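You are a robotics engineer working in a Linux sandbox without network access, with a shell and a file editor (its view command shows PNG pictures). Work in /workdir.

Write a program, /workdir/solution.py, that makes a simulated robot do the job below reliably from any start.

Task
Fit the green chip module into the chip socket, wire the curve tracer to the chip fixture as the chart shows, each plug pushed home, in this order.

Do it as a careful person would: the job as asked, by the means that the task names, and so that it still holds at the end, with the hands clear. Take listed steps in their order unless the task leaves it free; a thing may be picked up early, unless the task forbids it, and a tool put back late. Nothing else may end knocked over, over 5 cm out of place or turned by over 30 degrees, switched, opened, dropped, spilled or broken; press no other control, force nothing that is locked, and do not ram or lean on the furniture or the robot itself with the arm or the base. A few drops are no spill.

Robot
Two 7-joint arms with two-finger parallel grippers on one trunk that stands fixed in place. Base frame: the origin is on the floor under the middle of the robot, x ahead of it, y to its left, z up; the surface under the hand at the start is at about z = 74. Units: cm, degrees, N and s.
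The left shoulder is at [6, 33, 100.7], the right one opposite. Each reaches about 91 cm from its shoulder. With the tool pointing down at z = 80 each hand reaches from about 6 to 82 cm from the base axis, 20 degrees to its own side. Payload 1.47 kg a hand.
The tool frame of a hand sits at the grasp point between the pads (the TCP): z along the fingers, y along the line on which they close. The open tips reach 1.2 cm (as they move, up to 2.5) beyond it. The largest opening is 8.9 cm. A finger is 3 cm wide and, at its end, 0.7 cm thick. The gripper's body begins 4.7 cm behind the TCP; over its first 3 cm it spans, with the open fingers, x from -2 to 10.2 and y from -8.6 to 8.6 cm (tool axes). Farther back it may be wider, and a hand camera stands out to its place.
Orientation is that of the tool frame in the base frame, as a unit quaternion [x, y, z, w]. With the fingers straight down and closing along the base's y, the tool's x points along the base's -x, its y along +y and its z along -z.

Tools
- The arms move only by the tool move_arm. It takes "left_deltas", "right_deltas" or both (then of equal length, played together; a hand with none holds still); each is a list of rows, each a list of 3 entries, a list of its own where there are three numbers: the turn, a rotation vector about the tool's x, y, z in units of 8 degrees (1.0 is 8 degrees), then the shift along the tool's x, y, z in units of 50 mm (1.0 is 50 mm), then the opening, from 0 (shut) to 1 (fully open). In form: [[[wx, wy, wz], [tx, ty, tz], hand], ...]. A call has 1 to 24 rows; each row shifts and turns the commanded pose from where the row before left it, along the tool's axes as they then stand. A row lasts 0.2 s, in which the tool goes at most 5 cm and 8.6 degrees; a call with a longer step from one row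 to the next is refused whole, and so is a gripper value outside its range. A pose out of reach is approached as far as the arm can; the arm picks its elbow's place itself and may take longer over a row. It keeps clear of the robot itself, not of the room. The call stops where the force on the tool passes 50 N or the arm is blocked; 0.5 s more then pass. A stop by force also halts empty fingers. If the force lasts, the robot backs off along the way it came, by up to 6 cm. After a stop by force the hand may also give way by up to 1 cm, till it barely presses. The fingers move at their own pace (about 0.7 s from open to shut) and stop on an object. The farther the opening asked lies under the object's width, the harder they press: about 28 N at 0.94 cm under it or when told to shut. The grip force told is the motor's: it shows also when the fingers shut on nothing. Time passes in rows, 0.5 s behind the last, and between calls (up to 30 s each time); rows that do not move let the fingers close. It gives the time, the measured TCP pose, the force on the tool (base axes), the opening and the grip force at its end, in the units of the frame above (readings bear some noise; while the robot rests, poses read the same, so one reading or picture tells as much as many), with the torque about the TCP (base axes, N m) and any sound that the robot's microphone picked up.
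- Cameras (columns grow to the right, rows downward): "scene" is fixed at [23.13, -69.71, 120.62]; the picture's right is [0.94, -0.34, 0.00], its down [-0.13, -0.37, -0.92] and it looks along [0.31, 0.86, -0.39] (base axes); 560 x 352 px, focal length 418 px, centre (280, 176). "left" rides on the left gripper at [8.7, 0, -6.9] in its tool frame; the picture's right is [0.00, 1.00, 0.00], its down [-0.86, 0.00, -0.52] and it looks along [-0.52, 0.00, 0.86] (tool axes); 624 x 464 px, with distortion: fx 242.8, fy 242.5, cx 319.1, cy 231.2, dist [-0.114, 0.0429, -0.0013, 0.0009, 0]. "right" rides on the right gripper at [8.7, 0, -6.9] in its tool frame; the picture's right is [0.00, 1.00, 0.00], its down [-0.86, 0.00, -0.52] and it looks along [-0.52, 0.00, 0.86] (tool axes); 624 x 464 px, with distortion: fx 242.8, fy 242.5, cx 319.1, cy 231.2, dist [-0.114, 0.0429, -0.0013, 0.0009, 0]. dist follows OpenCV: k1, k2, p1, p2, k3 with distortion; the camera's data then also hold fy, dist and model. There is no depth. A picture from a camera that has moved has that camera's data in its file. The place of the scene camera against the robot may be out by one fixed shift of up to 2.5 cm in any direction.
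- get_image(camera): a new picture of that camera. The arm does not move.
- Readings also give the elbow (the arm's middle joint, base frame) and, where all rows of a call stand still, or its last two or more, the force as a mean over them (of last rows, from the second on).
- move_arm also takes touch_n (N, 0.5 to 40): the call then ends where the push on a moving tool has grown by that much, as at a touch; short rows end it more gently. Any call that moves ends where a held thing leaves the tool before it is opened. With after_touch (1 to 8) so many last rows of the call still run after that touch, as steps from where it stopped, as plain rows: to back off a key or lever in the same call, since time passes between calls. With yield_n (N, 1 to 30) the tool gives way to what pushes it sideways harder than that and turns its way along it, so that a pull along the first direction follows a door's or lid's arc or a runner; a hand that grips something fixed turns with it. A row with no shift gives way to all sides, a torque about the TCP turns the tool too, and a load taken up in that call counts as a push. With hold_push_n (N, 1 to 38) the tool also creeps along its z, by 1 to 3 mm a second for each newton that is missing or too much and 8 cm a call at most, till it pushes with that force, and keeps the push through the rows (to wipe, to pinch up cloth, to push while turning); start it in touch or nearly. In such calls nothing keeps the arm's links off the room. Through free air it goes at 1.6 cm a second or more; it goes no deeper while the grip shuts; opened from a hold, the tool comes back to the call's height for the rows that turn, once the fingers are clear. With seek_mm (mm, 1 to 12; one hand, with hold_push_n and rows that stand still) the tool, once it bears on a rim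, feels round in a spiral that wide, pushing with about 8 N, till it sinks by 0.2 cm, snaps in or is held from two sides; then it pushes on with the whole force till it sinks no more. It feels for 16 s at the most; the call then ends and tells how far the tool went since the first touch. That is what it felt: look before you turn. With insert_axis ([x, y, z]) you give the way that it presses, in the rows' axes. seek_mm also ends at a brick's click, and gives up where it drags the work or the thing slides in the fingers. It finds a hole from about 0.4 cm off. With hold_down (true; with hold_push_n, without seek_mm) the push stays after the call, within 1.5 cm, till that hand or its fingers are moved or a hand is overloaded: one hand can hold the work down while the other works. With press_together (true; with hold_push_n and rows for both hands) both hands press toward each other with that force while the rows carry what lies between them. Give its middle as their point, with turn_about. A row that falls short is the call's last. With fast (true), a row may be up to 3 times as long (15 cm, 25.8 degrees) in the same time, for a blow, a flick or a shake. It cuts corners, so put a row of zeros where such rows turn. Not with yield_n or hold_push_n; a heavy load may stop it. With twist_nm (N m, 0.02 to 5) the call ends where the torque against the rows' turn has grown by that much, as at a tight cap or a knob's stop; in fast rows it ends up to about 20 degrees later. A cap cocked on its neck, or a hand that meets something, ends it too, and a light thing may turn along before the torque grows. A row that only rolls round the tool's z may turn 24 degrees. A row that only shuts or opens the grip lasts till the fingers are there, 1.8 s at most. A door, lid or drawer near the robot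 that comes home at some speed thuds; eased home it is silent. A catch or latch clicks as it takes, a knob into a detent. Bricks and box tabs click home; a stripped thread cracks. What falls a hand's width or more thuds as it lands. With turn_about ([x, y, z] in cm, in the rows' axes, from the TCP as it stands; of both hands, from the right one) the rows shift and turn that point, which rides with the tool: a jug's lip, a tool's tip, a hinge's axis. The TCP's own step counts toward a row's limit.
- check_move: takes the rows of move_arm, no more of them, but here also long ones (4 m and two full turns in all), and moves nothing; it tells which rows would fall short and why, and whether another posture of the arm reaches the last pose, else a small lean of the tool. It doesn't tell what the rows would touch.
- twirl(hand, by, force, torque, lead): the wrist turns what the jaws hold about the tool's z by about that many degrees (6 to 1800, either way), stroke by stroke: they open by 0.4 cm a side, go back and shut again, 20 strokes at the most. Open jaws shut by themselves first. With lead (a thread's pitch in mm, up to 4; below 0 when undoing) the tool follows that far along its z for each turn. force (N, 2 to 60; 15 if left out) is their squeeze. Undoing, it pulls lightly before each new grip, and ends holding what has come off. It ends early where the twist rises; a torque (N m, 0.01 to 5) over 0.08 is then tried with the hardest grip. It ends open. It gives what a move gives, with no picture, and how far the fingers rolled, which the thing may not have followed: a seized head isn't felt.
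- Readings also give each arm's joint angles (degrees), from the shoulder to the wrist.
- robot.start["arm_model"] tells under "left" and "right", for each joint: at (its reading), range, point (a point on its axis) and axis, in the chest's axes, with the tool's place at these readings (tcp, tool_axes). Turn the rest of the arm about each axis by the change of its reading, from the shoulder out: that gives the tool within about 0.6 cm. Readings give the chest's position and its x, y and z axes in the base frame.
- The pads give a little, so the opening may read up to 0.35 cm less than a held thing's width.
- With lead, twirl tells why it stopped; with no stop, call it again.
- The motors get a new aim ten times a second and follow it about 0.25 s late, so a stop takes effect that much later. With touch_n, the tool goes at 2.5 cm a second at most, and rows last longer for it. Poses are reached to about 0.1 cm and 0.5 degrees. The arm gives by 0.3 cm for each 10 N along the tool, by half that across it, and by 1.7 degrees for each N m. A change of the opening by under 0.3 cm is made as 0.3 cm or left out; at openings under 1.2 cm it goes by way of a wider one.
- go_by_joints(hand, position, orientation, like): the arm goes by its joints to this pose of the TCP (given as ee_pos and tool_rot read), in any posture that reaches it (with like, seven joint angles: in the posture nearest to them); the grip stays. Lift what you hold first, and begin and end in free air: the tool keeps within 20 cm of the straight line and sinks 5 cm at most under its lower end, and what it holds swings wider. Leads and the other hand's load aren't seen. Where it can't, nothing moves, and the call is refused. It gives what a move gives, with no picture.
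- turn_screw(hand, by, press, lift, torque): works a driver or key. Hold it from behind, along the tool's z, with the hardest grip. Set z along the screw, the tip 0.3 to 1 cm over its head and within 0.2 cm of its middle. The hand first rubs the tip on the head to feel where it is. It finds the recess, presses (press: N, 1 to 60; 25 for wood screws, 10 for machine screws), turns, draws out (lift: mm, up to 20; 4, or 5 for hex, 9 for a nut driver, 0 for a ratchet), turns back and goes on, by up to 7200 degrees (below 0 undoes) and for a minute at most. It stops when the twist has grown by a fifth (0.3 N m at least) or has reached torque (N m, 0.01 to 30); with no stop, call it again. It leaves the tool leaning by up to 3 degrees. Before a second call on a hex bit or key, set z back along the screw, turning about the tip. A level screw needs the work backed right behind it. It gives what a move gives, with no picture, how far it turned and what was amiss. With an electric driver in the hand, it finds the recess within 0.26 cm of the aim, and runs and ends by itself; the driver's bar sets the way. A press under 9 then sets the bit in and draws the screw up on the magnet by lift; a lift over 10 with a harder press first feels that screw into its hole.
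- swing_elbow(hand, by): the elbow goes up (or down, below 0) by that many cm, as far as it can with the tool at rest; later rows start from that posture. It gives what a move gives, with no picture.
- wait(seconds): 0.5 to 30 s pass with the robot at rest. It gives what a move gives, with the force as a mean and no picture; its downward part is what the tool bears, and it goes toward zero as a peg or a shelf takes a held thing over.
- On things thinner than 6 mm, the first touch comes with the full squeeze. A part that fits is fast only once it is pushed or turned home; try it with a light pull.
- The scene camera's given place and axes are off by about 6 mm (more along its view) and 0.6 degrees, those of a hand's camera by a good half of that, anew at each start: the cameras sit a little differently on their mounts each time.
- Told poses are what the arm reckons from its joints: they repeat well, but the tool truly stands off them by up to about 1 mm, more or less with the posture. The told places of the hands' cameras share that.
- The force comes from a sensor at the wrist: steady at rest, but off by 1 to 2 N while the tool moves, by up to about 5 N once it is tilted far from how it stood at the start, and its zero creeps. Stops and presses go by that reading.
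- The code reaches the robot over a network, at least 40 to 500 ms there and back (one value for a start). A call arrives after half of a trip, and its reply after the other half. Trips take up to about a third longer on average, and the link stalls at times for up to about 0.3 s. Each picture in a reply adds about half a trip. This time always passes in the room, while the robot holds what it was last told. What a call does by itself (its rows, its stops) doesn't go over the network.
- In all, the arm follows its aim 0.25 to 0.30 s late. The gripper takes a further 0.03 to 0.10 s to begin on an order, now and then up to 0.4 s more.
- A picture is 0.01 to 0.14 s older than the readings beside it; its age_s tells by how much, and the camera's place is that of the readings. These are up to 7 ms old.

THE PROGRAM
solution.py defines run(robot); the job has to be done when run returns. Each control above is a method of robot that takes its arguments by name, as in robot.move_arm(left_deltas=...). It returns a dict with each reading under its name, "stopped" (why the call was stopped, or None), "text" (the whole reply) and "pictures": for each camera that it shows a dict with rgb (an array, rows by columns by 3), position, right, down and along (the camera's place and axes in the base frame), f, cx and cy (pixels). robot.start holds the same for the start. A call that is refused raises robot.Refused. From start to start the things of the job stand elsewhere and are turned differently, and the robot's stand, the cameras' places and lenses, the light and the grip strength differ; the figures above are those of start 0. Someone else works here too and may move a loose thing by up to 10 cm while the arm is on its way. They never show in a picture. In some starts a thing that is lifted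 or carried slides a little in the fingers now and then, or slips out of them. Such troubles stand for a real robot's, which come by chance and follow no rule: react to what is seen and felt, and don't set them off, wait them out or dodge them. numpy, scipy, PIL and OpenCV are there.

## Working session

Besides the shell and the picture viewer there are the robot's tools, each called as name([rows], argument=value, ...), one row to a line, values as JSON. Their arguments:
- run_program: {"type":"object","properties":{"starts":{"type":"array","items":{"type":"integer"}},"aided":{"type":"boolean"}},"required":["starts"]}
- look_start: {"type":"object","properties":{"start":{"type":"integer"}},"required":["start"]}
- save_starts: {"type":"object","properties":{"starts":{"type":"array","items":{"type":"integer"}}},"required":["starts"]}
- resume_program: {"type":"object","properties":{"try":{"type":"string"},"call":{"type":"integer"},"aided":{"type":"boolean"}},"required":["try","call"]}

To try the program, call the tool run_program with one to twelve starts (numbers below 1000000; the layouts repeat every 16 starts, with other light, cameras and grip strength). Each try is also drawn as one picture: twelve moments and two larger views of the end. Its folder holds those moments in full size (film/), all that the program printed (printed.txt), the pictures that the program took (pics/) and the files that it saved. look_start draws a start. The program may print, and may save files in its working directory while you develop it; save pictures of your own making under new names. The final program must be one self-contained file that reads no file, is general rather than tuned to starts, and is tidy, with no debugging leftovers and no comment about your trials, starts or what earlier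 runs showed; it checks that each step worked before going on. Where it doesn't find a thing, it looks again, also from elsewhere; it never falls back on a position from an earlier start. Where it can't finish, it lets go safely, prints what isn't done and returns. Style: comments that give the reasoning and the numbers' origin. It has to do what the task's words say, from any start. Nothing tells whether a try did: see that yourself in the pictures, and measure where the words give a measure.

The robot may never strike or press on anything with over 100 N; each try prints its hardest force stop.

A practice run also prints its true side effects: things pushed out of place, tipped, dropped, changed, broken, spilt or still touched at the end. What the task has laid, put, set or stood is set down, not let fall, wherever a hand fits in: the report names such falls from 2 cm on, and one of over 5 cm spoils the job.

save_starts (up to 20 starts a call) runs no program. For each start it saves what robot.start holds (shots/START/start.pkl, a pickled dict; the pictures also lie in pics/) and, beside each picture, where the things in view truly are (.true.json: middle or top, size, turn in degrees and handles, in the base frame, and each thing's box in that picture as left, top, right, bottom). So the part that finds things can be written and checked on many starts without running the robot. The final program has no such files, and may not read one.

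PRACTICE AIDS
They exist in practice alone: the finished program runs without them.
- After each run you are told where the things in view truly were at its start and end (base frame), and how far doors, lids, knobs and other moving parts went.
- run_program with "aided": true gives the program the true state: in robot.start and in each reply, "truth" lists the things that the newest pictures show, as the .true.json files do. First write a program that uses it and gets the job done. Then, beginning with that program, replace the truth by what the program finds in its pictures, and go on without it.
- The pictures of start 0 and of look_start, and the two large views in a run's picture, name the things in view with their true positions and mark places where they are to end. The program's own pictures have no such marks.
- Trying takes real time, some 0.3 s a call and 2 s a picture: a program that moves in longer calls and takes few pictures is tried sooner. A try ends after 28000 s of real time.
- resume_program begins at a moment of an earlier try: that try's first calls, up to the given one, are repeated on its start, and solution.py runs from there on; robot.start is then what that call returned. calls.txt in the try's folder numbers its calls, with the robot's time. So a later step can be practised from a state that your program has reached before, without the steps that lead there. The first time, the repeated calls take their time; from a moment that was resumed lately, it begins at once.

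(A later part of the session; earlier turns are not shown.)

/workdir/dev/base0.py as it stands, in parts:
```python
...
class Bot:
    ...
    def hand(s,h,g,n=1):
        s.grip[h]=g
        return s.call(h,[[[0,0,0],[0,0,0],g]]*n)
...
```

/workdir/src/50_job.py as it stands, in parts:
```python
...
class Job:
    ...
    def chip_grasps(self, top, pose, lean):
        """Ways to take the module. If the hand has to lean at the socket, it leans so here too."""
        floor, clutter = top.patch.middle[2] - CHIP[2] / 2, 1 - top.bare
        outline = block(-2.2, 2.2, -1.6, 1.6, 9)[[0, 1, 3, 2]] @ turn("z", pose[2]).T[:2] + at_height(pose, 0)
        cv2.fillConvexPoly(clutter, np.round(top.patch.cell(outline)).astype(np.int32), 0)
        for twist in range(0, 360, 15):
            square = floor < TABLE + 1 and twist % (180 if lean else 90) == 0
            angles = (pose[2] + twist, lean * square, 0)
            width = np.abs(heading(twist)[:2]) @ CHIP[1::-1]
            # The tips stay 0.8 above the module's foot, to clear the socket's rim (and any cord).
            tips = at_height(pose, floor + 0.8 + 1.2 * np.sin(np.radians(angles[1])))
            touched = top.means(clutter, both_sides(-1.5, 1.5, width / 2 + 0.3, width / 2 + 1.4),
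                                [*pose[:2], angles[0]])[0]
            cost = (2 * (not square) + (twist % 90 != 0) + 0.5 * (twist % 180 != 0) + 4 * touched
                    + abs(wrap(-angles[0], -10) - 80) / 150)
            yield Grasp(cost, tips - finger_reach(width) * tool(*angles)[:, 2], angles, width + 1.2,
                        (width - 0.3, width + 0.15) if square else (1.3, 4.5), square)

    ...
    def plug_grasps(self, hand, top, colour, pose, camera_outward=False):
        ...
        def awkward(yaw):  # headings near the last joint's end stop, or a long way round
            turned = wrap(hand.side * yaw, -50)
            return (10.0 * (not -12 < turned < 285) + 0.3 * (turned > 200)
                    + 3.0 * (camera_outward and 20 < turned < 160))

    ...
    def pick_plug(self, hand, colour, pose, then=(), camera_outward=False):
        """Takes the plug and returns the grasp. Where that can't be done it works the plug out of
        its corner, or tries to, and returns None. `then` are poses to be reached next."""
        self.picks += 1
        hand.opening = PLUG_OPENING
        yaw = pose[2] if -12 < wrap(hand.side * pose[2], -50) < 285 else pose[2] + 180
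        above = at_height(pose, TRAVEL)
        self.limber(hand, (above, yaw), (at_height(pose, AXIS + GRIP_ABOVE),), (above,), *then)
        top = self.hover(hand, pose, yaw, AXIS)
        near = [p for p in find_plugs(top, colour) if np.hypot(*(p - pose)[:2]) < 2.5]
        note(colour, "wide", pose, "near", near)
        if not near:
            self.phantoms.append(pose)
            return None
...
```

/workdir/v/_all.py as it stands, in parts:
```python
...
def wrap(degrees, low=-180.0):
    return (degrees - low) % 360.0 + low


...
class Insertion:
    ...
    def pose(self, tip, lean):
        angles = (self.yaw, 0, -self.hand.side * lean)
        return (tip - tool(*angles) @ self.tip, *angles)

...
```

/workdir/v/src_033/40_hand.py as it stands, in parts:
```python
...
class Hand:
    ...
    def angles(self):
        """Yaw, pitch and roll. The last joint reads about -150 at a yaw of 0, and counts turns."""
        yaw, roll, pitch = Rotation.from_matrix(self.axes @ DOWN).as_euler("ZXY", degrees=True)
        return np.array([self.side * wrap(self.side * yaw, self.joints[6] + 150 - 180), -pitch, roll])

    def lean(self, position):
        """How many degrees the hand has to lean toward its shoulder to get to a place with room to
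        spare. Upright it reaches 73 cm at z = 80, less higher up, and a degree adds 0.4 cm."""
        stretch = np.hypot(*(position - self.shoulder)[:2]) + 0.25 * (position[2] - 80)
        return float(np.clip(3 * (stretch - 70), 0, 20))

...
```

```bash
cd /workdir && python3 - <<'E'
p='src/40_hand.py'; s=open(p).read()
s=s.replace('''    def lean(self, position):
''','''    def can_head(self, yaw):
        """Whether a heading keeps the last joint off its end stops, wherever on the table it is."""
        return -12 < wrap(self.side * yaw, -50) < 285

    def lean(self, position):
''')
open(p,'w').write(s)
p='src/50_job.py'; s=open(p).read()
s=s.replace('''                    + abs(wrap(-angles[0], -10) - 80) / 150)
''','''                    + abs(wrap(-angles[0], -10) - 80) / 150 + 3 * (not self.right.can_head(angles[0])))
''')
s=s.replace('''            return (10.0 * (not -12 < turned < 285) + 0.3 * (turned > 200)
''','''            return (10.0 * (not hand.can_head(yaw)) + 0.3 * (turned > 200)
''')
s=s.replace('''pose[2] if -12 < wrap(hand.side * pose[2], -50) < 285 else''','''pose[2] if hand.can_head(pose[2]) else''')
open(p,'w').write(s)
E
diff -r v/src_033 src; ./build.sh dev; sed -n 1,216p src/20_boxes.py
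```

```text
diff -r v/src_033/30_things.py src/30_things.py
175,176c175,176
<     """Whether the module's green upper face lies squarely over the socket, at the seated height."""
<     middle = fixture.point(SOCKET_BACK, 0, fixture.height + CHIP[2])
---
>     """Whether the part of the module that stands above the rim shows squarely over the socket."""
>     middle = fixture.point(SOCKET_BACK, 0, fixture.height + (SOCKET[2] + CHIP[2]) / 2)
179,180c179,180
<     pose, score = top.fit([(green, border(CHIP[:2] / 2, -0.3, 0), 1.0),
<                            (green, border(CHIP[:2] / 2, 0.3, 0.6), -1.0)],
---
>     half = (CHIP[:2] + (CHIP[2] - SOCKET[2]) * top.slant(start)) / 2
>     pose, score = top.fit([(green, border(half, -0.3, 0), 1.0), (green, border(half, 0.3, 0.6), -1.0)],
diff -r v/src_033/40_hand.py src/40_hand.py
89a90,93
>     def can_head(self, yaw):
>         """Whether a heading keeps the last joint off its end stops, wherever on the table it is."""
>         return -12 < wrap(self.side * yaw, -50) < 285
> 
diff -r v/src_033/50_job.py src/50_job.py
338c338
<                     + abs(wrap(-angles[0], -10) - 80) / 150)
---
>                     + abs(wrap(-angles[0], -10) - 80) / 150 + 3 * (not self.right.can_head(angles[0])))
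347c347,348
<     def fit_chip(self):
---
>     def fit_chip(self, pressed=False):
>         """Sees to it that the module is in its socket; `pressed` if it may be there already."""
349c350
<         self.chip_fitted, pressed = False, False
---
>         self.chip_fitted = False
457c458
<             return (10.0 * (not -12 < turned < 285) + 0.3 * (turned > 200)
---
>             return (10.0 * (not hand.can_head(yaw)) + 0.3 * (turned > 200)
517c518
<         yaw = pose[2] if -12 < wrap(hand.side * pose[2], -50) < 285 else pose[2] + 180
---
>         yaw = pose[2] if hand.can_head(pose[2]) else pose[2] + 180
582,584c583,585
<             with self.front_lifted():
<                 free = hand.move(*[(box.point(*point),) for point in way], touch=2.5 * TUG)
<                 note("drawn", free, hand.load, box.local(hand.position), true_socket(self))
---
>             with self.front_lifted() as lifted:
>                 free = hand.move(*[(box.point(*point),) for point in way], touch=2.5 * TUG if lifted else TUG)
>                 note("drawn", lifted, free, hand.load, box.local(hand.position), true_socket(self))
587a589
>             self.fit_chip(pressed=True)  # fingers that slip off the rim may catch the module
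593c595,596
<         halves that, and a leaning hand holds with its corners, between which the box can turn."""
---
>         halves that, and a leaning hand holds with its corners, between which the box can turn.
>         Gives whether the front is up."""
597a601,604
> 
>         def holding():
>             return abs(hand.width - SOCKET[1]) < 0.3
> 
600,604c607,610
<             if not arrived:
<                 yield
<                 return
<             hand.shift(0.05 * UP)
<             hand.grip(CHIP[1] + 0.2)  # should they slip, the fingers stop short of the module
---
>             if arrived:
>                 hand.shift(0.05 * UP)
>                 hand.grip(0)
>                 note("rim grip", hand.readings["left_gripper_force"])
608c614
<                 if lift > 0.75 or abs(hand.width - SOCKET[1]) > 0.3:  # the front feet are then a cord higher
---
>                 if lift > 0.75 or not holding():  # at 0.75 the front feet are a cord higher
615c621
<                 yield
---
>                 yield holding()
617,618c623,625
<                 hand.shift(min(start[2] - hand.position[2], 0) * (UP + ahead), speed=0.2)
<                 hand.press(np.zeros(3))
---
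>                 if holding():
>                     hand.shift(min(start[2] - hand.position[2], 0) * (UP + ahead), speed=0.2)
>                     hand.press(np.zeros(3))
1808 solution.py
# ---------------------------------------------------------------- colours
HUES = {"red": 1.0, "yellow": 48.0, "green": 135.0, "blue": 222.0}  # after white balance
COLOURS = ("red", "yellow", "green", "blue", "black")  # the tracer's jacks, left to right


def colour_maps(image, shade=1.0):
    """For each lead colour a map that runs from 0 (not it) to 1 (fully it).

    The plastics are about 0.6 to 0.8 saturated and black reflects a quarter of what the table
    does, so 0.5 falls about where a blurred edge truly lies. `shade` is the local white level.
    """
    hue, saturation, value = cv2.split(cv2.cvtColor(np.ascontiguousarray(image, np.float32),
                                                    cv2.COLOR_RGB2HSV))
    level = value / shade
    strength = np.clip((saturation - 0.1) / 0.48, 0, 1) * np.clip((level - 0.12) / 0.14, 0, 1)
    maps = {name: strength * np.clip((30 - np.abs(wrap(hue - centre))) / 12, 0, 1)
            for name, centre in HUES.items()}
    maps["black"] = np.clip((0.78 - level) / 0.5, 0, 1) * np.clip((0.5 - saturation) / 0.2, 0, 1)
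    return maps


# ---------------------------------------------------------------- the two boxes
RING = 0.88  # outer radius of the ring round a jack
JACK_HEIGHT = 4.2  # of the holes' axes, above the table


class Box:
    """An instrument with a row of jacks on its front. Its frame starts on the table under the
    middle of that face; x runs into the box, y to the left."""

    def __init__(self, name, jacks, pitch, ring_height, size, ring_colours=None):
        self.name, self.ring_colours = name, ring_colours
        self.offsets = ((jacks - 1) / 2 - np.arange(jacks)) * pitch
        self.ring_height = ring_height
        self.depth, self.length, self.height = size
        self.pose = None  # x, y, yaw
        self.plugged = {}  # jack index -> colour of the plug in it
        self.unsure = set()  # jacks whose plugs have neither snapped nor been seen to be home

    @property
    def yaw(self):
        return self.pose[2]

    def point(self, x, y, z):
        local = np.stack(np.broadcast_arrays(x, y, z), -1).astype(float)
        return local @ turn("z", self.yaw).T + at_height(self.pose, TABLE)

    def local(self, points):
        return (np.asarray(points) - at_height(self.pose, TABLE)) @ turn("z", self.yaw)

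    @property
    def free(self):
        return [index for index in range(len(self.offsets)) if index not in self.plugged]

    def ring(self, index):
        return self.point(0.0, self.offsets[index], self.ring_height)

    def jack(self, index):
        return self.point(0.0, self.offsets[index], JACK_HEIGHT)

    def distance(self, points):
        reach = np.array([self.depth, self.length, self.height]) / 2
        outside = np.abs(self.local(points) - reach * [1, 0, 1]) - reach
        return np.linalg.norm(np.maximum(outside, 0), axis=-1) + np.minimum(outside.max(-1), 0)

    def ring_image(self, image):
        """A map in which the rings are bright and the panel round them dark."""
        if self.ring_colours is None:
            return image.min(-1)
        return -image.min(-1)


def search_box(view, box):
    """The pose of the box's row of free rings in a picture that faces it, or None."""
    grid = level_patch([62.0, 8.0, TABLE + box.ring_height], 60, 110, 0.2)
    circle = [np.array([0, np.cos(a), np.sin(a)]) for a in np.arange(6) * np.pi / 3]
    on = np.array([view.sample(grid.points + 0.6 * c) for c in circle])
    off = np.array([view.sample(grid.points + 1.2 * c) for c in circle])
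    seen = view.sees(grid.points)
    if box.ring_colours is None:
        ring = np.sort(on.min(-1), 0)[1] - np.sort(off.min(-1), 0)[-2]
        scores = [np.clip(ring / 0.25, 0, 1) * seen] * len(box.offsets)
    else:
        ring = np.sort(off.min(-1), 0)[1] - np.sort(on.min(-1), 0)[-2]
        tint = colour_maps(on.mean(0), np.maximum(off.mean((0, -1)), 0.2))
        scores = [np.clip(ring / 0.12, 0, 1) * np.clip(2 * tint[c], 0, 1) * seen
                  for c in box.ring_colours]
    scores = [cv2.GaussianBlur(cv2.dilate(s.astype(np.float32), disc(3)), (0, 0), 0.8)
              for s in scores]
    best = (0.0, None)
    for yaw in np.arange(-25, 25.1, 1.0):
        total = 0
        for index in box.free:
            shift = heading(yaw + 90)[:2] * box.offsets[index] / grid.step
            total = total + cv2.warpAffine(scores[index], np.c_[np.eye(2), -shift], seen.shape[::-1])
        col, row, value = peak(total / len(box.free))
        if value > best[0]:
            best = (value, np.array([*grid.point(col, row)[:2], yaw]))
    return best[1] if best[0] > 0.45 else None


def find_rings(view, box, reach=0.7):
    """[(jack index, pixel)] of the free rings seen within `reach` of where they are expected."""
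    step = 0.04
    across = heading(box.yaw + 90)
    template = Patch([0, 0, 0], across, UP, 2.5, 2.5, step)
    radius = np.hypot(template.u, template.v)
    inner, outer = (radius > 0.42) & (radius < RING), (radius >= RING) & (radius < 1.25)
    kernel = (inner / inner.sum() - outer / outer.sum()).astype(np.float32)
    found = []
    for index in box.free:
        patch = Patch(box.ring(index), across, UP, 2.5 + 2 * reach, 2.5 + 2 * reach, step)
        image = box.ring_image(view.sample(patch.points))
        response = cv2.matchTemplate(image, kernel, cv2.TM_CCORR)
        col, row, contrast = peak(response)
        if not (0.5 < col < response.shape[1] - 1.5 and 0.5 < row < response.shape[0] - 1.5):
            continue
        window = np.s_[round(row):round(row) + len(kernel), round(col):round(col) + len(kernel)]
        used = inner | outer
        likeness = np.corrcoef(image[window][used], inner[used])[0, 1] if contrast > 0.05 else 0
        if likeness > 0.7 and view.sees(patch.points)[window][radius < 1.1].all():
            centre = patch.point(col + template.half[0], row + template.half[1])
            found.append((index, view.project(centre)))
    return found


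def ring_errors(view, box, rings):
    """How far the rings lie from where the box's pose puts them, in units of 0.3 pixels."""
    indices, pixels = zip(*rings)
    return (view.project(box.ring(list(indices))) - pixels).ravel() / 0.3


def relocate_box(view, box):
    """Brings the box's pose up to date from a picture. True if the rings in it agreed."""
    before = box.pose.copy()
    for reach in (0.6, 1.5):
        rings = find_rings(view, box, reach)
        if not rings:
            continue

        def errors(pose):
            box.pose = pose
            # The old pose only steadies what few rings leave open, the yaw above all.
            return np.r_[ring_errors(view, box, rings), (pose - before) / [1.0, 1.0, 0.7]]

        fit = least_squares(errors, before, loss="soft_l1", f_scale=2.0)
        box.pose = fit.x
        if np.percentile(np.abs(fit.fun[:-3]), 75) < 6:
            return True
        box.pose = before
    return False


# ---------------------------------------------------------------- camera calibration
FINGERTIP = np.array([1.5, 0.0, 2.22])  # the shut fingers' edge nearest the camera, tool frame


def finger_outline(views):
    """Mask and tip pixel of the shut fingers: what stays black while the background changes."""
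    light = np.max([v.image.mean(-1) for v in views], 0)
    _, labels = cv2.connectedComponents((light < 0.42).astype(np.uint8), connectivity=4)
    mask = labels == labels[330, round(views[0].centre[0])]
    mask = cv2.morphologyEx(mask.astype(np.uint8), cv2.MORPH_OPEN, np.ones((9, 15), np.uint8))
    top = np.flatnonzero(mask.any(1))[0]
    middle = round(np.flatnonzero(mask[top + 8]).mean())

    def edge(profile):
        """Where a profile that starts on the finger has risen half way to the background."""
        half = (profile[:3].mean() + np.median(profile[-5:])) / 2
        i = np.argmax(profile > half)
        return i - (profile[i] - half) / (profile[i] - profile[i - 1])

    across = light[top + 4:top + 14].mean(0)
    beside = np.r_[middle - 9:middle - 4, middle + 5:middle + 10]  # the pads leave a notch between
    column = middle + (edge(across[middle:middle + 22]) - edge(across[middle:middle - 22:-1])) / 2
    row = top + 8 - edge(light[top + 8:top - 10:-1][:, beside].mean(1))
    return mask, np.array([column, row])


def calibrate(views, box, tip_point, tip_pixel):
    """Fits the camera's mount and the box's pose to the rings in several pictures.

    The rings from different places fix how the camera is turned; the fingertip (`tip_point`, as
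    it stood in the first picture) and the rings' height fix where it sits. The priors are the
    stated spread of the mounts, 0.35 cm and 0.35 degrees. Returns the median miss in pixels.
    """
    mount = views[0].mount
    for reach in (1.0, 0.5):
        seen = [(v, find_rings(v, box, reach)) for v in views]
        seen = [(v, rings) for v, rings in seen if len(rings) >= 2]
        if len(seen) < 2:
            return np.inf

        def errors(x):
            mount[:], box.pose = x[:6], x[6:9]
            parts = []
            for (view, rings), slack in zip(seen, x[9:].reshape(-1, 3)):
                # The arm truly stands up to 0.1 cm off its reading, differently in each pose.
                view.mount = mount + np.r_[slack, 0, 0, 0]
                parts.append(ring_errors(view, box, rings))
                view.mount = mount
            return np.concatenate(parts + [(views[0].project(tip_point) - tip_pixel) / 0.5,
                                           x[:3] / 0.35, x[3:6] / np.radians(0.35), x[9:] / 0.03])

        fit = least_squares(errors, np.r_[mount, box.pose, np.zeros(3 * len(seen))],
                            loss="soft_l1", f_scale=2.0, x_scale="jac")
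        errors(fit.x)
    return 0.3 * np.median(np.abs(fit.fun[:2 * sum(len(rings) for _, rings in seen)]))


def make_boxes():
    """Measured on the equipment: jack count, pitch, rings' height; depth, length and height."""
    return (Box("curve tracer", 5, 4.2, 4.13, (10.3, 23.8, 7.8), COLOURS),
            Box("chip fixture", 8, 3.3, 4.29, (10.2, 27.5, 8.2)))
```

run_program(starts=[130,131,138,142,146,147,154,158,143,129,133,137])

```text
start 130: the program ran to its end; ended at 956 s after 550 calls; force stops 0; side effects: none; picture: runs/035_start130/film.png
truly, at the start (base frame, cm): green chip module middle [44.0, -26.9, 74.9], turned 145.0 degrees; chip socket top [63.9, -2.2, 82.2], turned -90.0 degrees; blue test lead middle [46.3, 24.0, 74.2]; blue test plug middle [47.1, 51.0, 74.6], turned -5.0 degrees; blue test plug middle [43.8, -2.9, 74.6], turned 175.0 degrees; red test lead middle [39.1, 14.1, 74.2]; red test plug middle [36.0, 41.0, 74.6], turned -174.0 degrees; red test plug middle [42.4, -12.8, 74.6], turned 7.0 degrees; green test lead middle [45.1, 11.6, 74.3]; green test plug middle [45.3, 37.9, 74.6], turned -17.0 degrees; green test plug middle [45.7, -15.3, 74.6], turned 179.0 degrees; black test lead middle [51.3, 10.5, 74.2]; black test plug middle [51.8, 37.5, 74.6], turned 172.0 degrees; black test plug middle [50.7, -16.5, 74.6], turned 39.0 degrees; yellow test lead middle [58.8, 3.1, 74.2]; yellow test plug middle [56.9, 30.1, 74.6], turned 47.0 degrees
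truly, at the end (base frame, cm): green chip module middle [63.9, -2.2, 83.1], turned -90.0 degrees; chip socket top [63.9, -2.2, 82.2], turned -90.0 degrees; blue test lead middle [47.1, 9.6, 76.0]; blue test plug middle [58.9, 24.3, 78.2], turned 89.0 degrees; blue test plug middle [58.9, -7.1, 78.2], turned -91.0 degrees; red test lead middle [46.9, 21.1, 75.7]; red test plug middle [58.9, 36.9, 78.2], turned 82.0 degrees; red test plug middle [59.0, 6.1, 78.2], turned -91.0 degrees; green test lead middle [50.7, 8.1, 75.8]; green test plug middle [59.0, 28.5, 78.2], turned -88.0 degrees; green test plug middle [58.8, -13.7, 78.2], turned -92.0 degrees; black test lead middle [48.8, 8.0, 75.8]; black test plug middle [58.9, 20.1, 78.2], turned 89.0 degrees; black test plug middle [58.8, -3.8, 78.2], turned -91.0 degrees; yellow test lead middle [48.3, 15.0, 75.7]; yellow test plug middle [58.9, 32.7, 78.2], turned 54.0 degrees
Chart: red to jack 2, yellow to jack 3, green to jack 8, blue to jack 6, black to jack 5
Done.

start 131: the program ran to its end; ended at 1136 s after 671 calls; force stops 0; side effects: none; picture: runs/035_start131/film.png
truly, at the start (base frame, cm): green chip module middle [60.3, -32.2, 74.9], turned 6.0 degrees; chip socket top [62.0, -14.6, 82.3], turned -92.0 degrees; blue test lead middle [38.1, 6.7, 74.2]; blue test plug middle [37.0, 33.7, 74.6], turned 3.0 degrees; blue test plug middle [39.0, -20.3, 74.6], turned -178.0 degrees; red test lead middle [50.9, 7.2, 74.3]; red test plug middle [47.9, 33.5, 74.6], turned -5.0 degrees; red test plug middle [53.0, -19.2, 74.6], turned 179.0 degrees; green test lead middle [49.8, -10.1, 74.3]; green test plug middle [45.5, 15.8, 74.6], turned -7.0 degrees; green test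 plug middle [54.3, -36.5, 74.6], turned -170.0 degrees; black test lead middle [50.3, -1.9, 74.2]; black test plug middle [51.7, 25.1, 74.6], turned -174.0 degrees; black test plug middle [48.5, -28.8, 74.6], turned 4.0 degrees; yellow test lead middle [60.0, -14.0, 74.2]; yellow test plug middle [56.5, 12.9, 74.6], turned 52.0 degrees
truly, at the end (base frame, cm): green chip module middle [61.9, -14.6, 83.1], turned 88.0 degrees; chip socket top [62.0, -14.6, 82.2], turned -92.0 degrees; blue test lead middle [45.3, -3.8, 76.0]; blue test plug middle [58.9, 9.3, 78.2], turned 88.0 degrees; blue test plug middle [56.8, -19.3, 78.2], turned -93.0 degrees; red test lead middle [45.5, 8.1, 76.1]; red test plug middle [58.9, 21.9, 78.2], turned 91.0 degrees; red test plug middle [57.3, -6.1, 78.2], turned 87.0 degrees; green test lead middle [48.3, -5.3, 76.3]; green test plug middle [58.9, 13.5, 78.2], turned 90.0 degrees; green test plug middle [56.5, -25.9, 78.2], turned 106.0 degrees; black test lead middle [46.7, -2.4, 75.6]; black test plug middle [59.0, 5.1, 78.2], turned -90.0 degrees; black test plug middle [56.9, -16.0, 78.2], turned -95.0 degrees; yellow test lead middle [46.0, 2.0, 75.6]; yellow test plug middle [58.9, 17.7, 78.2], turned -73.0 degrees
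Chart: red to jack 2, yellow to jack 3, green to jack 8, blue to jack 6, black to jack 5
Done.

start 138: the program ran to its end; ended at 867 s after 518 calls; force stops 0; side effects: none; picture: runs/035_start138/film.png
truly, at the start (base frame, cm): green chip module middle [58.7, -25.3, 74.9], turned -64.0 degrees; chip socket top [68.0, -2.0, 82.2], turned -87.0 degrees; blue test lead middle [43.0, 11.8, 74.2]; blue test plug middle [43.7, 38.8, 74.6], turned -1.0 degrees; blue test plug middle [42.1, -15.3, 74.6], turned 178.0 degrees; red test lead middle [46.5, 22.5, 74.2]; red test plug middle [47.4, 49.6, 74.6], turned 178.0 degrees; red test plug middle [45.9, -4.5, 74.6], turned -1.0 degrees; green test lead middle [48.4, 10.2, 74.2]; green test plug middle [50.6, 37.1, 74.6], turned 175.0 degrees; green test plug middle [46.4, -16.8, 74.6], turned -2.0 degrees; black test lead middle [61.1, 2.2, 74.2]; black test plug middle [55.2, 27.8, 74.6], turned 2.0 degrees; black test plug middle [65.9, -24.1, 74.6], turned -169.0 degrees; yellow test lead middle [57.3, 18.9, 74.3]; yellow test plug middle [56.9, 45.7, 74.6], turned -178.0 degrees
truly, at the end (base frame, cm): green chip module middle [68.3, -2.2, 83.1], turned 94.0 degrees; chip socket top [68.4, -2.2, 82.2], turned -86.0 degrees; blue test lead middle [51.9, 8.1, 75.9]; blue test plug middle [64.0, 24.2, 78.2], turned -89.0 degrees; blue test plug middle [63.7, -7.5, 78.2], turned -86.0 degrees; red test lead middle [53.8, 18.2, 76.1]; red test plug middle [63.9, 36.8, 78.2], turned 90.0 degrees; red test plug middle [62.7, 5.7, 78.2], turned 97.0 degrees; green test lead middle [55.8, 7.6, 76.8]; green test plug middle [64.0, 28.4, 78.2], turned 88.0 degrees; green test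 plug middle [64.2, -14.0, 78.2], turned -88.0 degrees; black test lead middle [52.3, 4.8, 75.6]; black test plug middle [64.1, 20.0, 78.2], turned -88.0 degrees; black test plug middle [63.4, -4.2, 78.2], turned -86.0 degrees; yellow test lead middle [57.8, 17.2, 75.3]; yellow test plug middle [64.0, 32.6, 78.2], turned -89.0 degrees
Chart: red to jack 2, yellow to jack 3, green to jack 8, blue to jack 6, black to jack 5
Done.

start 142: the program ran to its end; ended at 1089 s after 593 calls; force stops 0; side effects: none; picture: runs/035_start142/film.png
truly, at the start (base frame, cm): green chip module middle [36.3, -11.9, 74.9], turned -76.0 degrees; chip socket top [61.9, 4.3, 82.3], turned -89.0 degrees; blue test lead middle [42.0, 31.1, 74.3]; blue test plug middle [46.8, 57.6, 74.6], turned -9.0 degrees; blue test plug middle [37.4, 4.5, 74.6], turned 169.0 degrees; red test lead middle [42.0, 11.1, 74.2]; red test plug middle [40.6, 38.0, 74.6], turned 12.0 degrees; red test plug middle [41.1, -15.9, 74.6], turned 178.0 degrees; green test lead middle [51.5, 8.1, 74.2]; green test plug middle [47.9, 34.9, 74.6], turned -174.0 degrees; green test plug middle [55.1, -18.7, 74.6], turned 10.0 degrees; black test lead middle [47.4, 21.3, 74.2]; black test plug middle [46.8, 48.4, 74.6], turned 171.0 degrees; black test plug middle [47.9, -5.7, 74.6], turned 55.0 degrees; yellow test lead middle [61.6, 11.2, 74.2]; yellow test plug middle [57.1, 37.9, 74.6], turned 10.0 degrees
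truly, at the end (base frame, cm): green chip module middle [62.0, 4.2, 83.1], turned 92.0 degrees; chip socket top [62.0, 4.2, 82.2], turned -88.0 degrees; blue test lead middle [46.1, 15.6, 76.2]; blue test plug middle [59.0, 29.4, 78.2], turned 85.0 degrees; blue test plug middle [57.3, -0.9, 78.2], turned -88.0 degrees; red test lead middle [45.6, 26.9, 75.6]; red test plug middle [59.1, 42.0, 78.2], turned -77.0 degrees; red test plug middle [56.7, 12.3, 78.2], turned -89.0 degrees; green test lead middle [49.7, 13.7, 75.6]; green test plug middle [59.1, 33.6, 78.2], turned -86.0 degrees; green test plug middle [57.4, -7.5, 78.2], turned -89.0 degrees; black test lead middle [45.0, 15.1, 75.7]; black test plug middle [59.0, 25.2, 78.2], turned -89.0 degrees; black test plug middle [57.1, 2.4, 78.2], turned -88.0 degrees; yellow test lead middle [47.5, 21.1, 75.5]; yellow test plug middle [59.1, 37.8, 78.2], turned -83.0 degrees
Chart: red to jack 2, yellow to jack 3, green to jack 8, blue to jack 6, black to jack 5
Done.

start 146: the program ran to its end; ended at 983 s after 553 calls; force stops 0; side effects: none; picture: runs/035_start146/film.png
truly, at the start (base frame, cm): green chip module middle [44.0, -26.9, 74.9], turned 145.0 degrees; chip socket top [63.9, -2.2, 82.2], turned -90.0 degrees; blue test lead middle [46.3, 24.0, 74.2]; blue test plug middle [47.1, 51.0, 74.6], turned -5.0 degrees; blue test plug middle [43.8, -2.9, 74.6], turned 175.0 degrees; red test lead middle [39.1, 14.1, 74.2]; red test plug middle [36.0, 41.0, 74.6], turned -174.0 degrees; red test plug middle [42.4, -12.8, 74.6], turned 7.0 degrees; green test lead middle [45.1, 11.6, 74.3]; green test plug middle [45.3, 37.9, 74.6], turned -17.0 degrees; green test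 plug middle [45.7, -15.3, 74.6], turned 179.0 degrees; black test lead middle [51.3, 10.5, 74.2]; black test plug middle [51.8, 37.5, 74.6], turned 172.0 degrees; black test plug middle [50.7, -16.5, 74.6], turned 39.0 degrees; yellow test lead middle [58.8, 3.1, 74.2]; yellow test plug middle [56.9, 30.1, 74.6], turned 47.0 degrees
truly, at the end (base frame, cm): green chip module middle [63.9, -2.2, 83.1], turned -90.0 degrees; chip socket top [63.9, -2.2, 82.2], turned -90.0 degrees; blue test lead middle [47.1, 9.9, 76.0]; blue test plug middle [58.9, 24.3, 78.2], turned 88.0 degrees; blue test plug middle [58.8, -7.1, 78.2], turned -91.0 degrees; red test lead middle [46.8, 21.2, 75.7]; red test plug middle [58.9, 36.9, 78.2], turned -68.0 degrees; red test plug middle [58.9, 6.1, 78.2], turned -97.0 degrees; green test lead middle [50.3, 7.7, 76.7]; green test plug middle [58.9, 28.5, 78.2], turned -88.0 degrees; green test plug middle [58.8, -13.7, 78.2], turned 94.0 degrees; black test lead middle [47.7, 6.9, 75.6]; black test plug middle [59.0, 20.1, 78.2], turned 87.0 degrees; black test plug middle [58.8, -3.8, 78.2], turned -91.0 degrees; yellow test lead middle [48.0, 15.6, 75.5]; yellow test plug middle [58.9, 32.7, 78.2], turned 88.0 degrees
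Chart: red to jack 2, yellow to jack 3, green to jack 8, blue to jack 6, black to jack 5
Done.

start 147: the program ran to its end; ended at 1036 s after 577 calls; force stops 0; side effects: none; picture: runs/035_start147/film.png
truly, at the start (base frame, cm): green chip module middle [60.3, -32.2, 74.9], turned 6.0 degrees; chip socket top [62.0, -14.6, 82.3], turned -92.0 degrees; blue test lead middle [38.1, 6.7, 74.2]; blue test plug middle [37.0, 33.7, 74.6], turned 3.0 degrees; blue test plug middle [39.0, -20.3, 74.6], turned -178.0 degrees; red test lead middle [50.9, 7.2, 74.3]; red test plug middle [47.9, 33.5, 74.6], turned -5.0 degrees; red test plug middle [53.0, -19.2, 74.6], turned 179.0 degrees; green test lead middle [49.8, -10.1, 74.3]; green test plug middle [45.5, 15.8, 74.6], turned -7.0 degrees; green test plug middle [54.3, -36.5, 74.6], turned -170.0 degrees; black test lead middle [50.3, -1.9, 74.2]; black test plug middle [51.7, 25.1, 74.6], turned -174.0 degrees; black test plug middle [48.5, -28.8, 74.6], turned 4.0 degrees; yellow test lead middle [60.0, -14.0, 74.2]; yellow test plug middle [56.5, 12.9, 74.6], turned 52.0 degrees
truly, at the end (base frame, cm): green chip module middle [61.9, -14.6, 83.1], turned 88.0 degrees; chip socket top [62.0, -14.6, 82.2], turned -92.0 degrees; blue test lead middle [45.3, -4.2, 76.0]; blue test plug middle [59.0, 9.3, 78.2], turned -89.0 degrees; blue test plug middle [56.8, -19.4, 78.2], turned -93.0 degrees; red test lead middle [45.4, 8.1, 75.8]; red test plug middle [59.0, 21.9, 78.2], turned -90.0 degrees; red test plug middle [57.2, -6.2, 78.2], turned -92.0 degrees; green test lead middle [48.1, -5.5, 75.7]; green test plug middle [58.9, 13.5, 78.2], turned -79.0 degrees; green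 test plug middle [56.6, -25.9, 78.2], turned -93.0 degrees; black test lead middle [46.7, -5.7, 75.8]; black test plug middle [59.0, 5.1, 78.2], turned 89.0 degrees; black test plug middle [56.9, -16.1, 78.2], turned -92.0 degrees; yellow test lead middle [45.2, 4.7, 76.1]; yellow test plug middle [59.0, 17.7, 78.2], turned -96.0 degrees
Chart: red to jack 2, yellow to jack 3, green to jack 8, blue to jack 6, black to jack 5
Done.

start 154: the program ran to its end; ended at 738 s after 476 calls; force stops 0; side effects: none; picture: runs/035_start154/film.png
truly, at the start (base frame, cm): green chip module middle [58.7, -25.3, 74.9], turned -64.0 degrees; chip socket top [68.0, -2.0, 82.2], turned -87.0 degrees; blue test lead middle [43.0, 11.8, 74.2]; blue test plug middle [43.7, 38.8, 74.6], turned -1.0 degrees; blue test plug middle [42.1, -15.3, 74.6], turned 178.0 degrees; red test lead middle [46.5, 22.5, 74.2]; red test plug middle [47.4, 49.6, 74.6], turned 178.0 degrees; red test plug middle [45.9, -4.5, 74.6], turned -1.0 degrees; green test lead middle [48.4, 10.2, 74.2]; green test plug middle [50.6, 37.1, 74.6], turned 175.0 degrees; green test plug middle [46.4, -16.8, 74.6], turned -2.0 degrees; black test lead middle [61.1, 2.2, 74.2]; black test plug middle [55.2, 27.8, 74.6], turned 2.0 degrees; black test plug middle [65.9, -24.1, 74.6], turned -169.0 degrees; yellow test lead middle [57.3, 18.9, 74.3]; yellow test plug middle [56.9, 45.7, 74.6], turned -178.0 degrees
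truly, at the end (base frame, cm): green chip module middle [67.9, -2.1, 83.1], turned 93.0 degrees; chip socket top [68.0, -2.0, 82.2], turned -87.0 degrees; blue test lead middle [51.5, 8.7, 75.9]; blue test plug middle [64.0, 24.3, 78.2], turned -89.0 degrees; blue test plug middle [63.2, -7.2, 78.2], turned -88.0 degrees; red test lead middle [51.3, 21.9, 75.6]; red test plug middle [64.0, 36.9, 78.2], turned 88.0 degrees; red test plug middle [62.6, 6.0, 78.2], turned -89.0 degrees; green test lead middle [55.3, 7.7, 76.6]; green test plug middle [63.9, 28.5, 78.2], turned 88.0 degrees; green test plug middle [63.5, -13.8, 78.2], turned -89.0 degrees; black test lead middle [52.3, 5.4, 75.6]; black test plug middle [64.0, 20.1, 78.2], turned -58.0 degrees; black test plug middle [63.0, -3.9, 78.2], turned -87.0 degrees; yellow test lead middle [53.1, 17.7, 75.6]; yellow test plug middle [64.0, 32.7, 78.2], turned 91.0 degrees
Chart: red to jack 2, yellow to jack 3, green to jack 8, blue to jack 6, black to jack 5
Done.

start 158: the program ran to its end; ended at 1018 s after 580 calls; force stops 0; side effects: none; picture: runs/035_start158/film.png
truly, at the start (base frame, cm): green chip module middle [36.3, -11.9, 74.9], turned -76.0 degrees; chip socket top [61.9, 4.3, 82.3], turned -89.0 degrees; blue test lead middle [42.0, 31.1, 74.3]; blue test plug middle [46.8, 57.6, 74.6], turned -9.0 degrees; blue test plug middle [37.4, 4.5, 74.6], turned 169.0 degrees; red test lead middle [42.0, 11.1, 74.2]; red test plug middle [40.6, 38.0, 74.6], turned 12.0 degrees; red test plug middle [41.1, -15.9, 74.6], turned 178.0 degrees; green test lead middle [51.5, 8.1, 74.2]; green test plug middle [47.9, 34.9, 74.6], turned -174.0 degrees; green test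 plug middle [55.1, -18.7, 74.6], turned 10.0 degrees; black test lead middle [47.4, 21.3, 74.2]; black test plug middle [46.8, 48.4, 74.6], turned 171.0 degrees; black test plug middle [47.9, -5.7, 74.6], turned 55.0 degrees; yellow test lead middle [61.6, 11.2, 74.2]; yellow test plug middle [57.1, 37.9, 74.6], turned 10.0 degrees
truly, at the end (base frame, cm): green chip module middle [61.9, 4.2, 83.1], turned 92.0 degrees; chip socket top [62.0, 4.2, 82.2], turned -88.0 degrees; blue test lead middle [46.1, 15.8, 76.1]; blue test plug middle [58.9, 29.3, 78.2], turned -89.0 degrees; blue test plug middle [57.1, -0.9, 78.2], turned -89.0 degrees; red test lead middle [45.5, 26.8, 75.7]; red test plug middle [58.9, 41.9, 78.2], turned -88.0 degrees; red test plug middle [56.8, 12.3, 78.2], turned -89.0 degrees; green test lead middle [49.6, 13.6, 75.5]; green test plug middle [58.9, 33.5, 78.2], turned 86.0 degrees; green test plug middle [57.3, -7.4, 78.2], turned 93.0 degrees; black test lead middle [45.8, 16.3, 75.7]; black test plug middle [59.0, 25.1, 78.2], turned -89.0 degrees; black test plug middle [57.0, 2.4, 78.2], turned 119.0 degrees; yellow test lead middle [47.2, 20.4, 75.6]; yellow test plug middle [58.9, 37.7, 78.2], turned -89.0 degrees
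Chart: red to jack 2, yellow to jack 3, green to jack 8, blue to jack 6, black to jack 5
Done.

start 143: the program ran to its end; ended at 791 s after 515 calls; force stops 0; side effects: none; picture: runs/035_start143/film.png
truly, at the start (base frame, cm): green chip module middle [71.0, -16.1, 74.9], turned -44.0 degrees; chip socket top [67.8, 4.1, 82.2], turned -94.0 degrees; blue test lead middle [43.1, 14.8, 74.2]; blue test plug middle [44.3, 41.8, 74.6], turned -2.0 degrees; blue test plug middle [41.7, -12.2, 74.6], turned 177.0 degrees; red test lead middle [54.9, 8.0, 74.2]; red test plug middle [53.3, 35.0, 74.6], turned -177.0 degrees; red test plug middle [56.8, -19.0, 74.6], turned 4.0 degrees; green test lead middle [48.7, 15.3, 74.2]; green test plug middle [50.2, 42.3, 74.6], turned 176.0 degrees; green test plug middle [47.3, -11.8, 74.6], turned -1.0 degrees; black test lead middle [59.7, 8.9, 74.2]; black test plug middle [57.4, 35.8, 74.6], turned 177.0 degrees; black test plug middle [62.1, -18.1, 74.6], turned 53.0 degrees; yellow test lead middle [56.6, 20.2, 74.2]; yellow test plug middle [53.7, 47.1, 74.6], turned 11.0 degrees
truly, at the end (base frame, cm): green chip module middle [67.8, 4.1, 83.1], turned 86.0 degrees; chip socket top [67.8, 4.1, 82.2], turned -94.0 degrees; blue test lead middle [50.7, 15.2, 76.0]; blue test plug middle [63.9, 29.3, 78.2], turned 82.0 degrees; blue test plug middle [62.4, -0.4, 78.2], turned -95.0 degrees; red test lead middle [51.2, 27.4, 75.7]; red test plug middle [64.0, 41.9, 78.2], turned 89.0 degrees; red test plug middle [63.4, 12.7, 78.2], turned -96.0 degrees; green test lead middle [53.5, 13.9, 76.4]; green test plug middle [63.9, 33.5, 78.2], turned -88.0 degrees; green test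 plug middle [61.9, -7.0, 78.2], turned 102.0 degrees; black test lead middle [50.6, 11.8, 75.8]; black test plug middle [63.9, 25.1, 78.2], turned -88.0 degrees; black test plug middle [62.7, 2.8, 78.2], turned -95.0 degrees; yellow test lead middle [52.2, 21.6, 75.5]; yellow test plug middle [63.9, 37.7, 78.2], turned -89.0 degrees
Chart: red to jack 2, yellow to jack 3, green to jack 8, blue to jack 6, black to jack 5
Done.

start 129: the program ran to its end; ended at 972 s after 512 calls; force stops 0; side effects: none; picture: runs/035_start129/film.png
truly, at the start (base frame, cm): green chip module middle [45.3, -36.5, 74.9], turned 54.0 degrees; chip socket top [57.3, -10.0, 82.2], turned -92.0 degrees; blue test lead middle [37.7, 13.0, 74.3]; blue test plug middle [35.1, 39.8, 74.6], turned 11.0 degrees; blue test plug middle [39.9, -14.0, 74.6], turned -165.0 degrees; red test lead middle [33.0, 4.5, 74.2]; red test plug middle [34.8, 31.5, 74.6], turned 179.0 degrees; red test plug middle [30.7, -22.4, 74.6], turned -4.0 degrees; green test lead middle [40.0, -2.7, 74.2]; green test plug middle [41.8, 24.3, 74.6], turned 175.0 degrees; green test plug middle [38.3, -29.7, 74.6], turned -2.0 degrees; black test lead middle [48.9, -8.1, 74.2]; black test plug middle [45.7, 18.8, 74.6], turned 165.0 degrees; black test plug middle [52.4, -34.9, 74.6], turned 147.0 degrees; yellow test lead middle [49.1, 12.9, 74.2]; yellow test plug middle [47.7, 39.9, 74.6], turned 5.0 degrees
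truly, at the end (base frame, cm): green chip module middle [59.3, -10.1, 83.1], turned 89.0 degrees; chip socket top [59.3, -10.1, 82.2], turned -91.0 degrees; blue test lead middle [41.9, 1.4, 76.0]; blue test plug middle [53.9, 14.3, 78.2], turned 89.0 degrees; blue test plug middle [54.2, -14.9, 78.2], turned -92.0 degrees; red test lead middle [41.7, 12.1, 75.8]; red test plug middle [54.0, 26.9, 78.2], turned 89.0 degrees; red test plug middle [54.5, -1.7, 78.2], turned -96.0 degrees; green test lead middle [44.4, -1.4, 76.3]; green test plug middle [53.9, 18.5, 78.2], turned 89.0 degrees; green test plug middle [54.1, -21.5, 78.2], turned 90.0 degrees; black test lead middle [41.2, -3.1, 75.8]; black test plug middle [53.9, 10.1, 78.2], turned -4.0 degrees; black test plug middle [54.3, -11.6, 78.2], turned -92.0 degrees; yellow test lead middle [41.8, 8.0, 75.6]; yellow test plug middle [53.9, 22.7, 78.2], turned 89.0 degrees
Chart: red to jack 2, yellow to jack 3, green to jack 8, blue to jack 6, black to jack 5
Done.

start 133: the program ran to its end; ended at 1473 s after 841 calls; force stops 2, the hardest at 50 N; side effects: none; picture: runs/035_start133/film.png
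truly, at the start (base frame, cm): green chip module middle [43.6, -23.3, 74.9], turned 41.0 degrees; chip socket top [56.5, 2.8, 82.2], turned -92.0 degrees; blue test lead middle [38.0, 28.1, 74.2]; blue test plug middle [43.2, 54.7, 74.6], turned -11.0 degrees; blue test plug middle [32.7, 1.6, 74.6], turned 168.0 degrees; red test lead middle [33.7, 15.1, 74.2]; red test plug middle [36.5, 42.0, 74.6], turned 174.0 degrees; red test plug middle [31.1, -11.8, 74.6], turned -5.0 degrees; green test lead middle [45.3, 8.5, 74.3]; green test plug middle [41.8, 34.9, 74.6], turned 176.0 degrees; green test plug middle [49.3, -18.1, 74.6], turned 8.0 degrees; black test lead middle [43.4, 17.3, 74.2]; black test plug middle [46.0, 44.1, 74.6], turned 170.0 degrees; black test plug middle [41.0, -9.5, 74.6], turned 31.0 degrees; yellow test lead middle [51.8, 26.1, 74.2]; yellow test plug middle [54.6, 53.0, 74.6], turned 2.0 degrees
truly, at the end (base frame, cm): green chip module middle [48.4, -6.0, 83.3], turned 138.0 degrees; chip socket top [48.3, -6.0, 82.4], turned -42.0 degrees; blue test lead middle [32.5, 14.9, 74.8]; blue test plug middle [53.0, 23.6, 78.2], turned 116.0 degrees; blue test plug middle [32.3, -2.9, 74.6], turned -122.0 degrees; red test lead middle [34.9, 13.6, 76.3]; red test plug middle [47.3, 34.9, 78.2], turned 116.0 degrees; red test plug middle [38.7, -4.2, 78.5], turned -42.0 degrees; green test lead middle [36.6, 11.1, 75.0]; green test plug middle [51.1, 27.4, 78.2], turned 73.0 degrees; green test plug middle [29.4, -11.0, 74.6], turned -39.0 degrees; black test lead middle [38.4, 11.5, 75.6]; black test plug middle [54.9, 19.9, 78.2], turned 116.0 degrees; black test plug middle [32.9, -9.1, 74.6], turned 148.0 degrees; yellow test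 lead middle [39.4, 11.7, 74.9]; yellow test plug middle [49.1, 31.1, 78.2], turned -54.0 degrees
Chart: red to jack 2, yellow to jack 3, green to jack 8, blue to jack 6, black to jack 5
Trouble: the yellow plug would not go into the chip fixture
Trouble: no loose green plug was found
Trouble: the blue plug would not go into the chip fixture
Trouble: no loose black plug was found
Trouble: the yellow plug would not go into the chip fixture
Trouble: the green plug would not go into the chip fixture
Trouble: the blue plug would not go into the chip fixture
Trouble: the black plug would not go into the chip fixture
Not done: the chip module into its socket; the yellow plug home into the chip fixture; the green plug home into the chip fixture; the blue plug home into the chip fixture; the black plug home into the chip fixture

start 137: the program ran to its end; ended at 839 s after 495 calls; force stops 0; side effects: none; picture: runs/035_start137/film.png
truly, at the start (base frame, cm): green chip module middle [47.4, -39.4, 74.9], turned 44.0 degrees; chip socket top [56.9, -12.3, 82.2], turned -88.0 degrees; blue test lead middle [34.1, 3.1, 74.2]; blue test plug middle [33.7, 30.2, 74.6], turned 1.0 degrees; blue test plug middle [34.4, -23.9, 74.6], turned -179.0 degrees; red test lead middle [40.0, 10.6, 74.2]; red test plug middle [45.1, 37.1, 74.6], turned 169.0 degrees; red test plug middle [35.1, -15.6, 74.6], turned -2.0 degrees; green test lead middle [39.6, 4.5, 74.3]; green test plug middle [38.4, 31.4, 74.6], turned -178.0 degrees; green test plug middle [40.3, -22.5, 74.6], turned 2.0 degrees; black test lead middle [45.1, -1.6, 74.2]; black test plug middle [44.3, 25.5, 74.6], turned 172.0 degrees; black test plug middle [45.9, -28.6, 74.6], turned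 54.0 degrees; yellow test lead middle [50.8, 3.1, 74.2]; yellow test plug middle [51.3, 30.1, 74.6], turned 3.0 degrees
truly, at the end (base frame, cm): green chip module middle [56.9, -12.3, 83.1], turned 92.0 degrees; chip socket top [57.0, -12.2, 82.2], turned -88.0 degrees; blue test lead middle [41.0, -1.1, 76.0]; blue test plug middle [53.9, 14.3, 78.2], turned -89.0 degrees; blue test plug middle [52.1, -17.4, 78.2], turned -89.0 degrees; red test lead middle [40.8, 11.6, 75.7]; red test plug middle [53.9, 26.9, 78.2], turned -89.0 degrees; red test plug middle [51.7, -4.2, 78.2], turned -111.0 degrees; green test lead middle [44.8, -2.5, 76.6]; green test plug middle [54.0, 18.5, 78.2], turned 89.0 degrees; green test plug middle [52.4, -23.9, 78.2], turned -90.0 degrees; black test lead middle [42.6, -5.9, 76.2]; black test plug middle [53.9, 10.1, 78.2], turned -89.0 degrees; black test plug middle [52.0, -14.1, 78.2], turned -85.0 degrees; yellow test lead middle [40.9, 7.2, 75.4]; yellow test plug middle [53.9, 22.7, 78.2], turned -89.0 degrees
Chart: red to jack 2, yellow to jack 3, green to jack 8, blue to jack 6, black to jack 5
Done.
```

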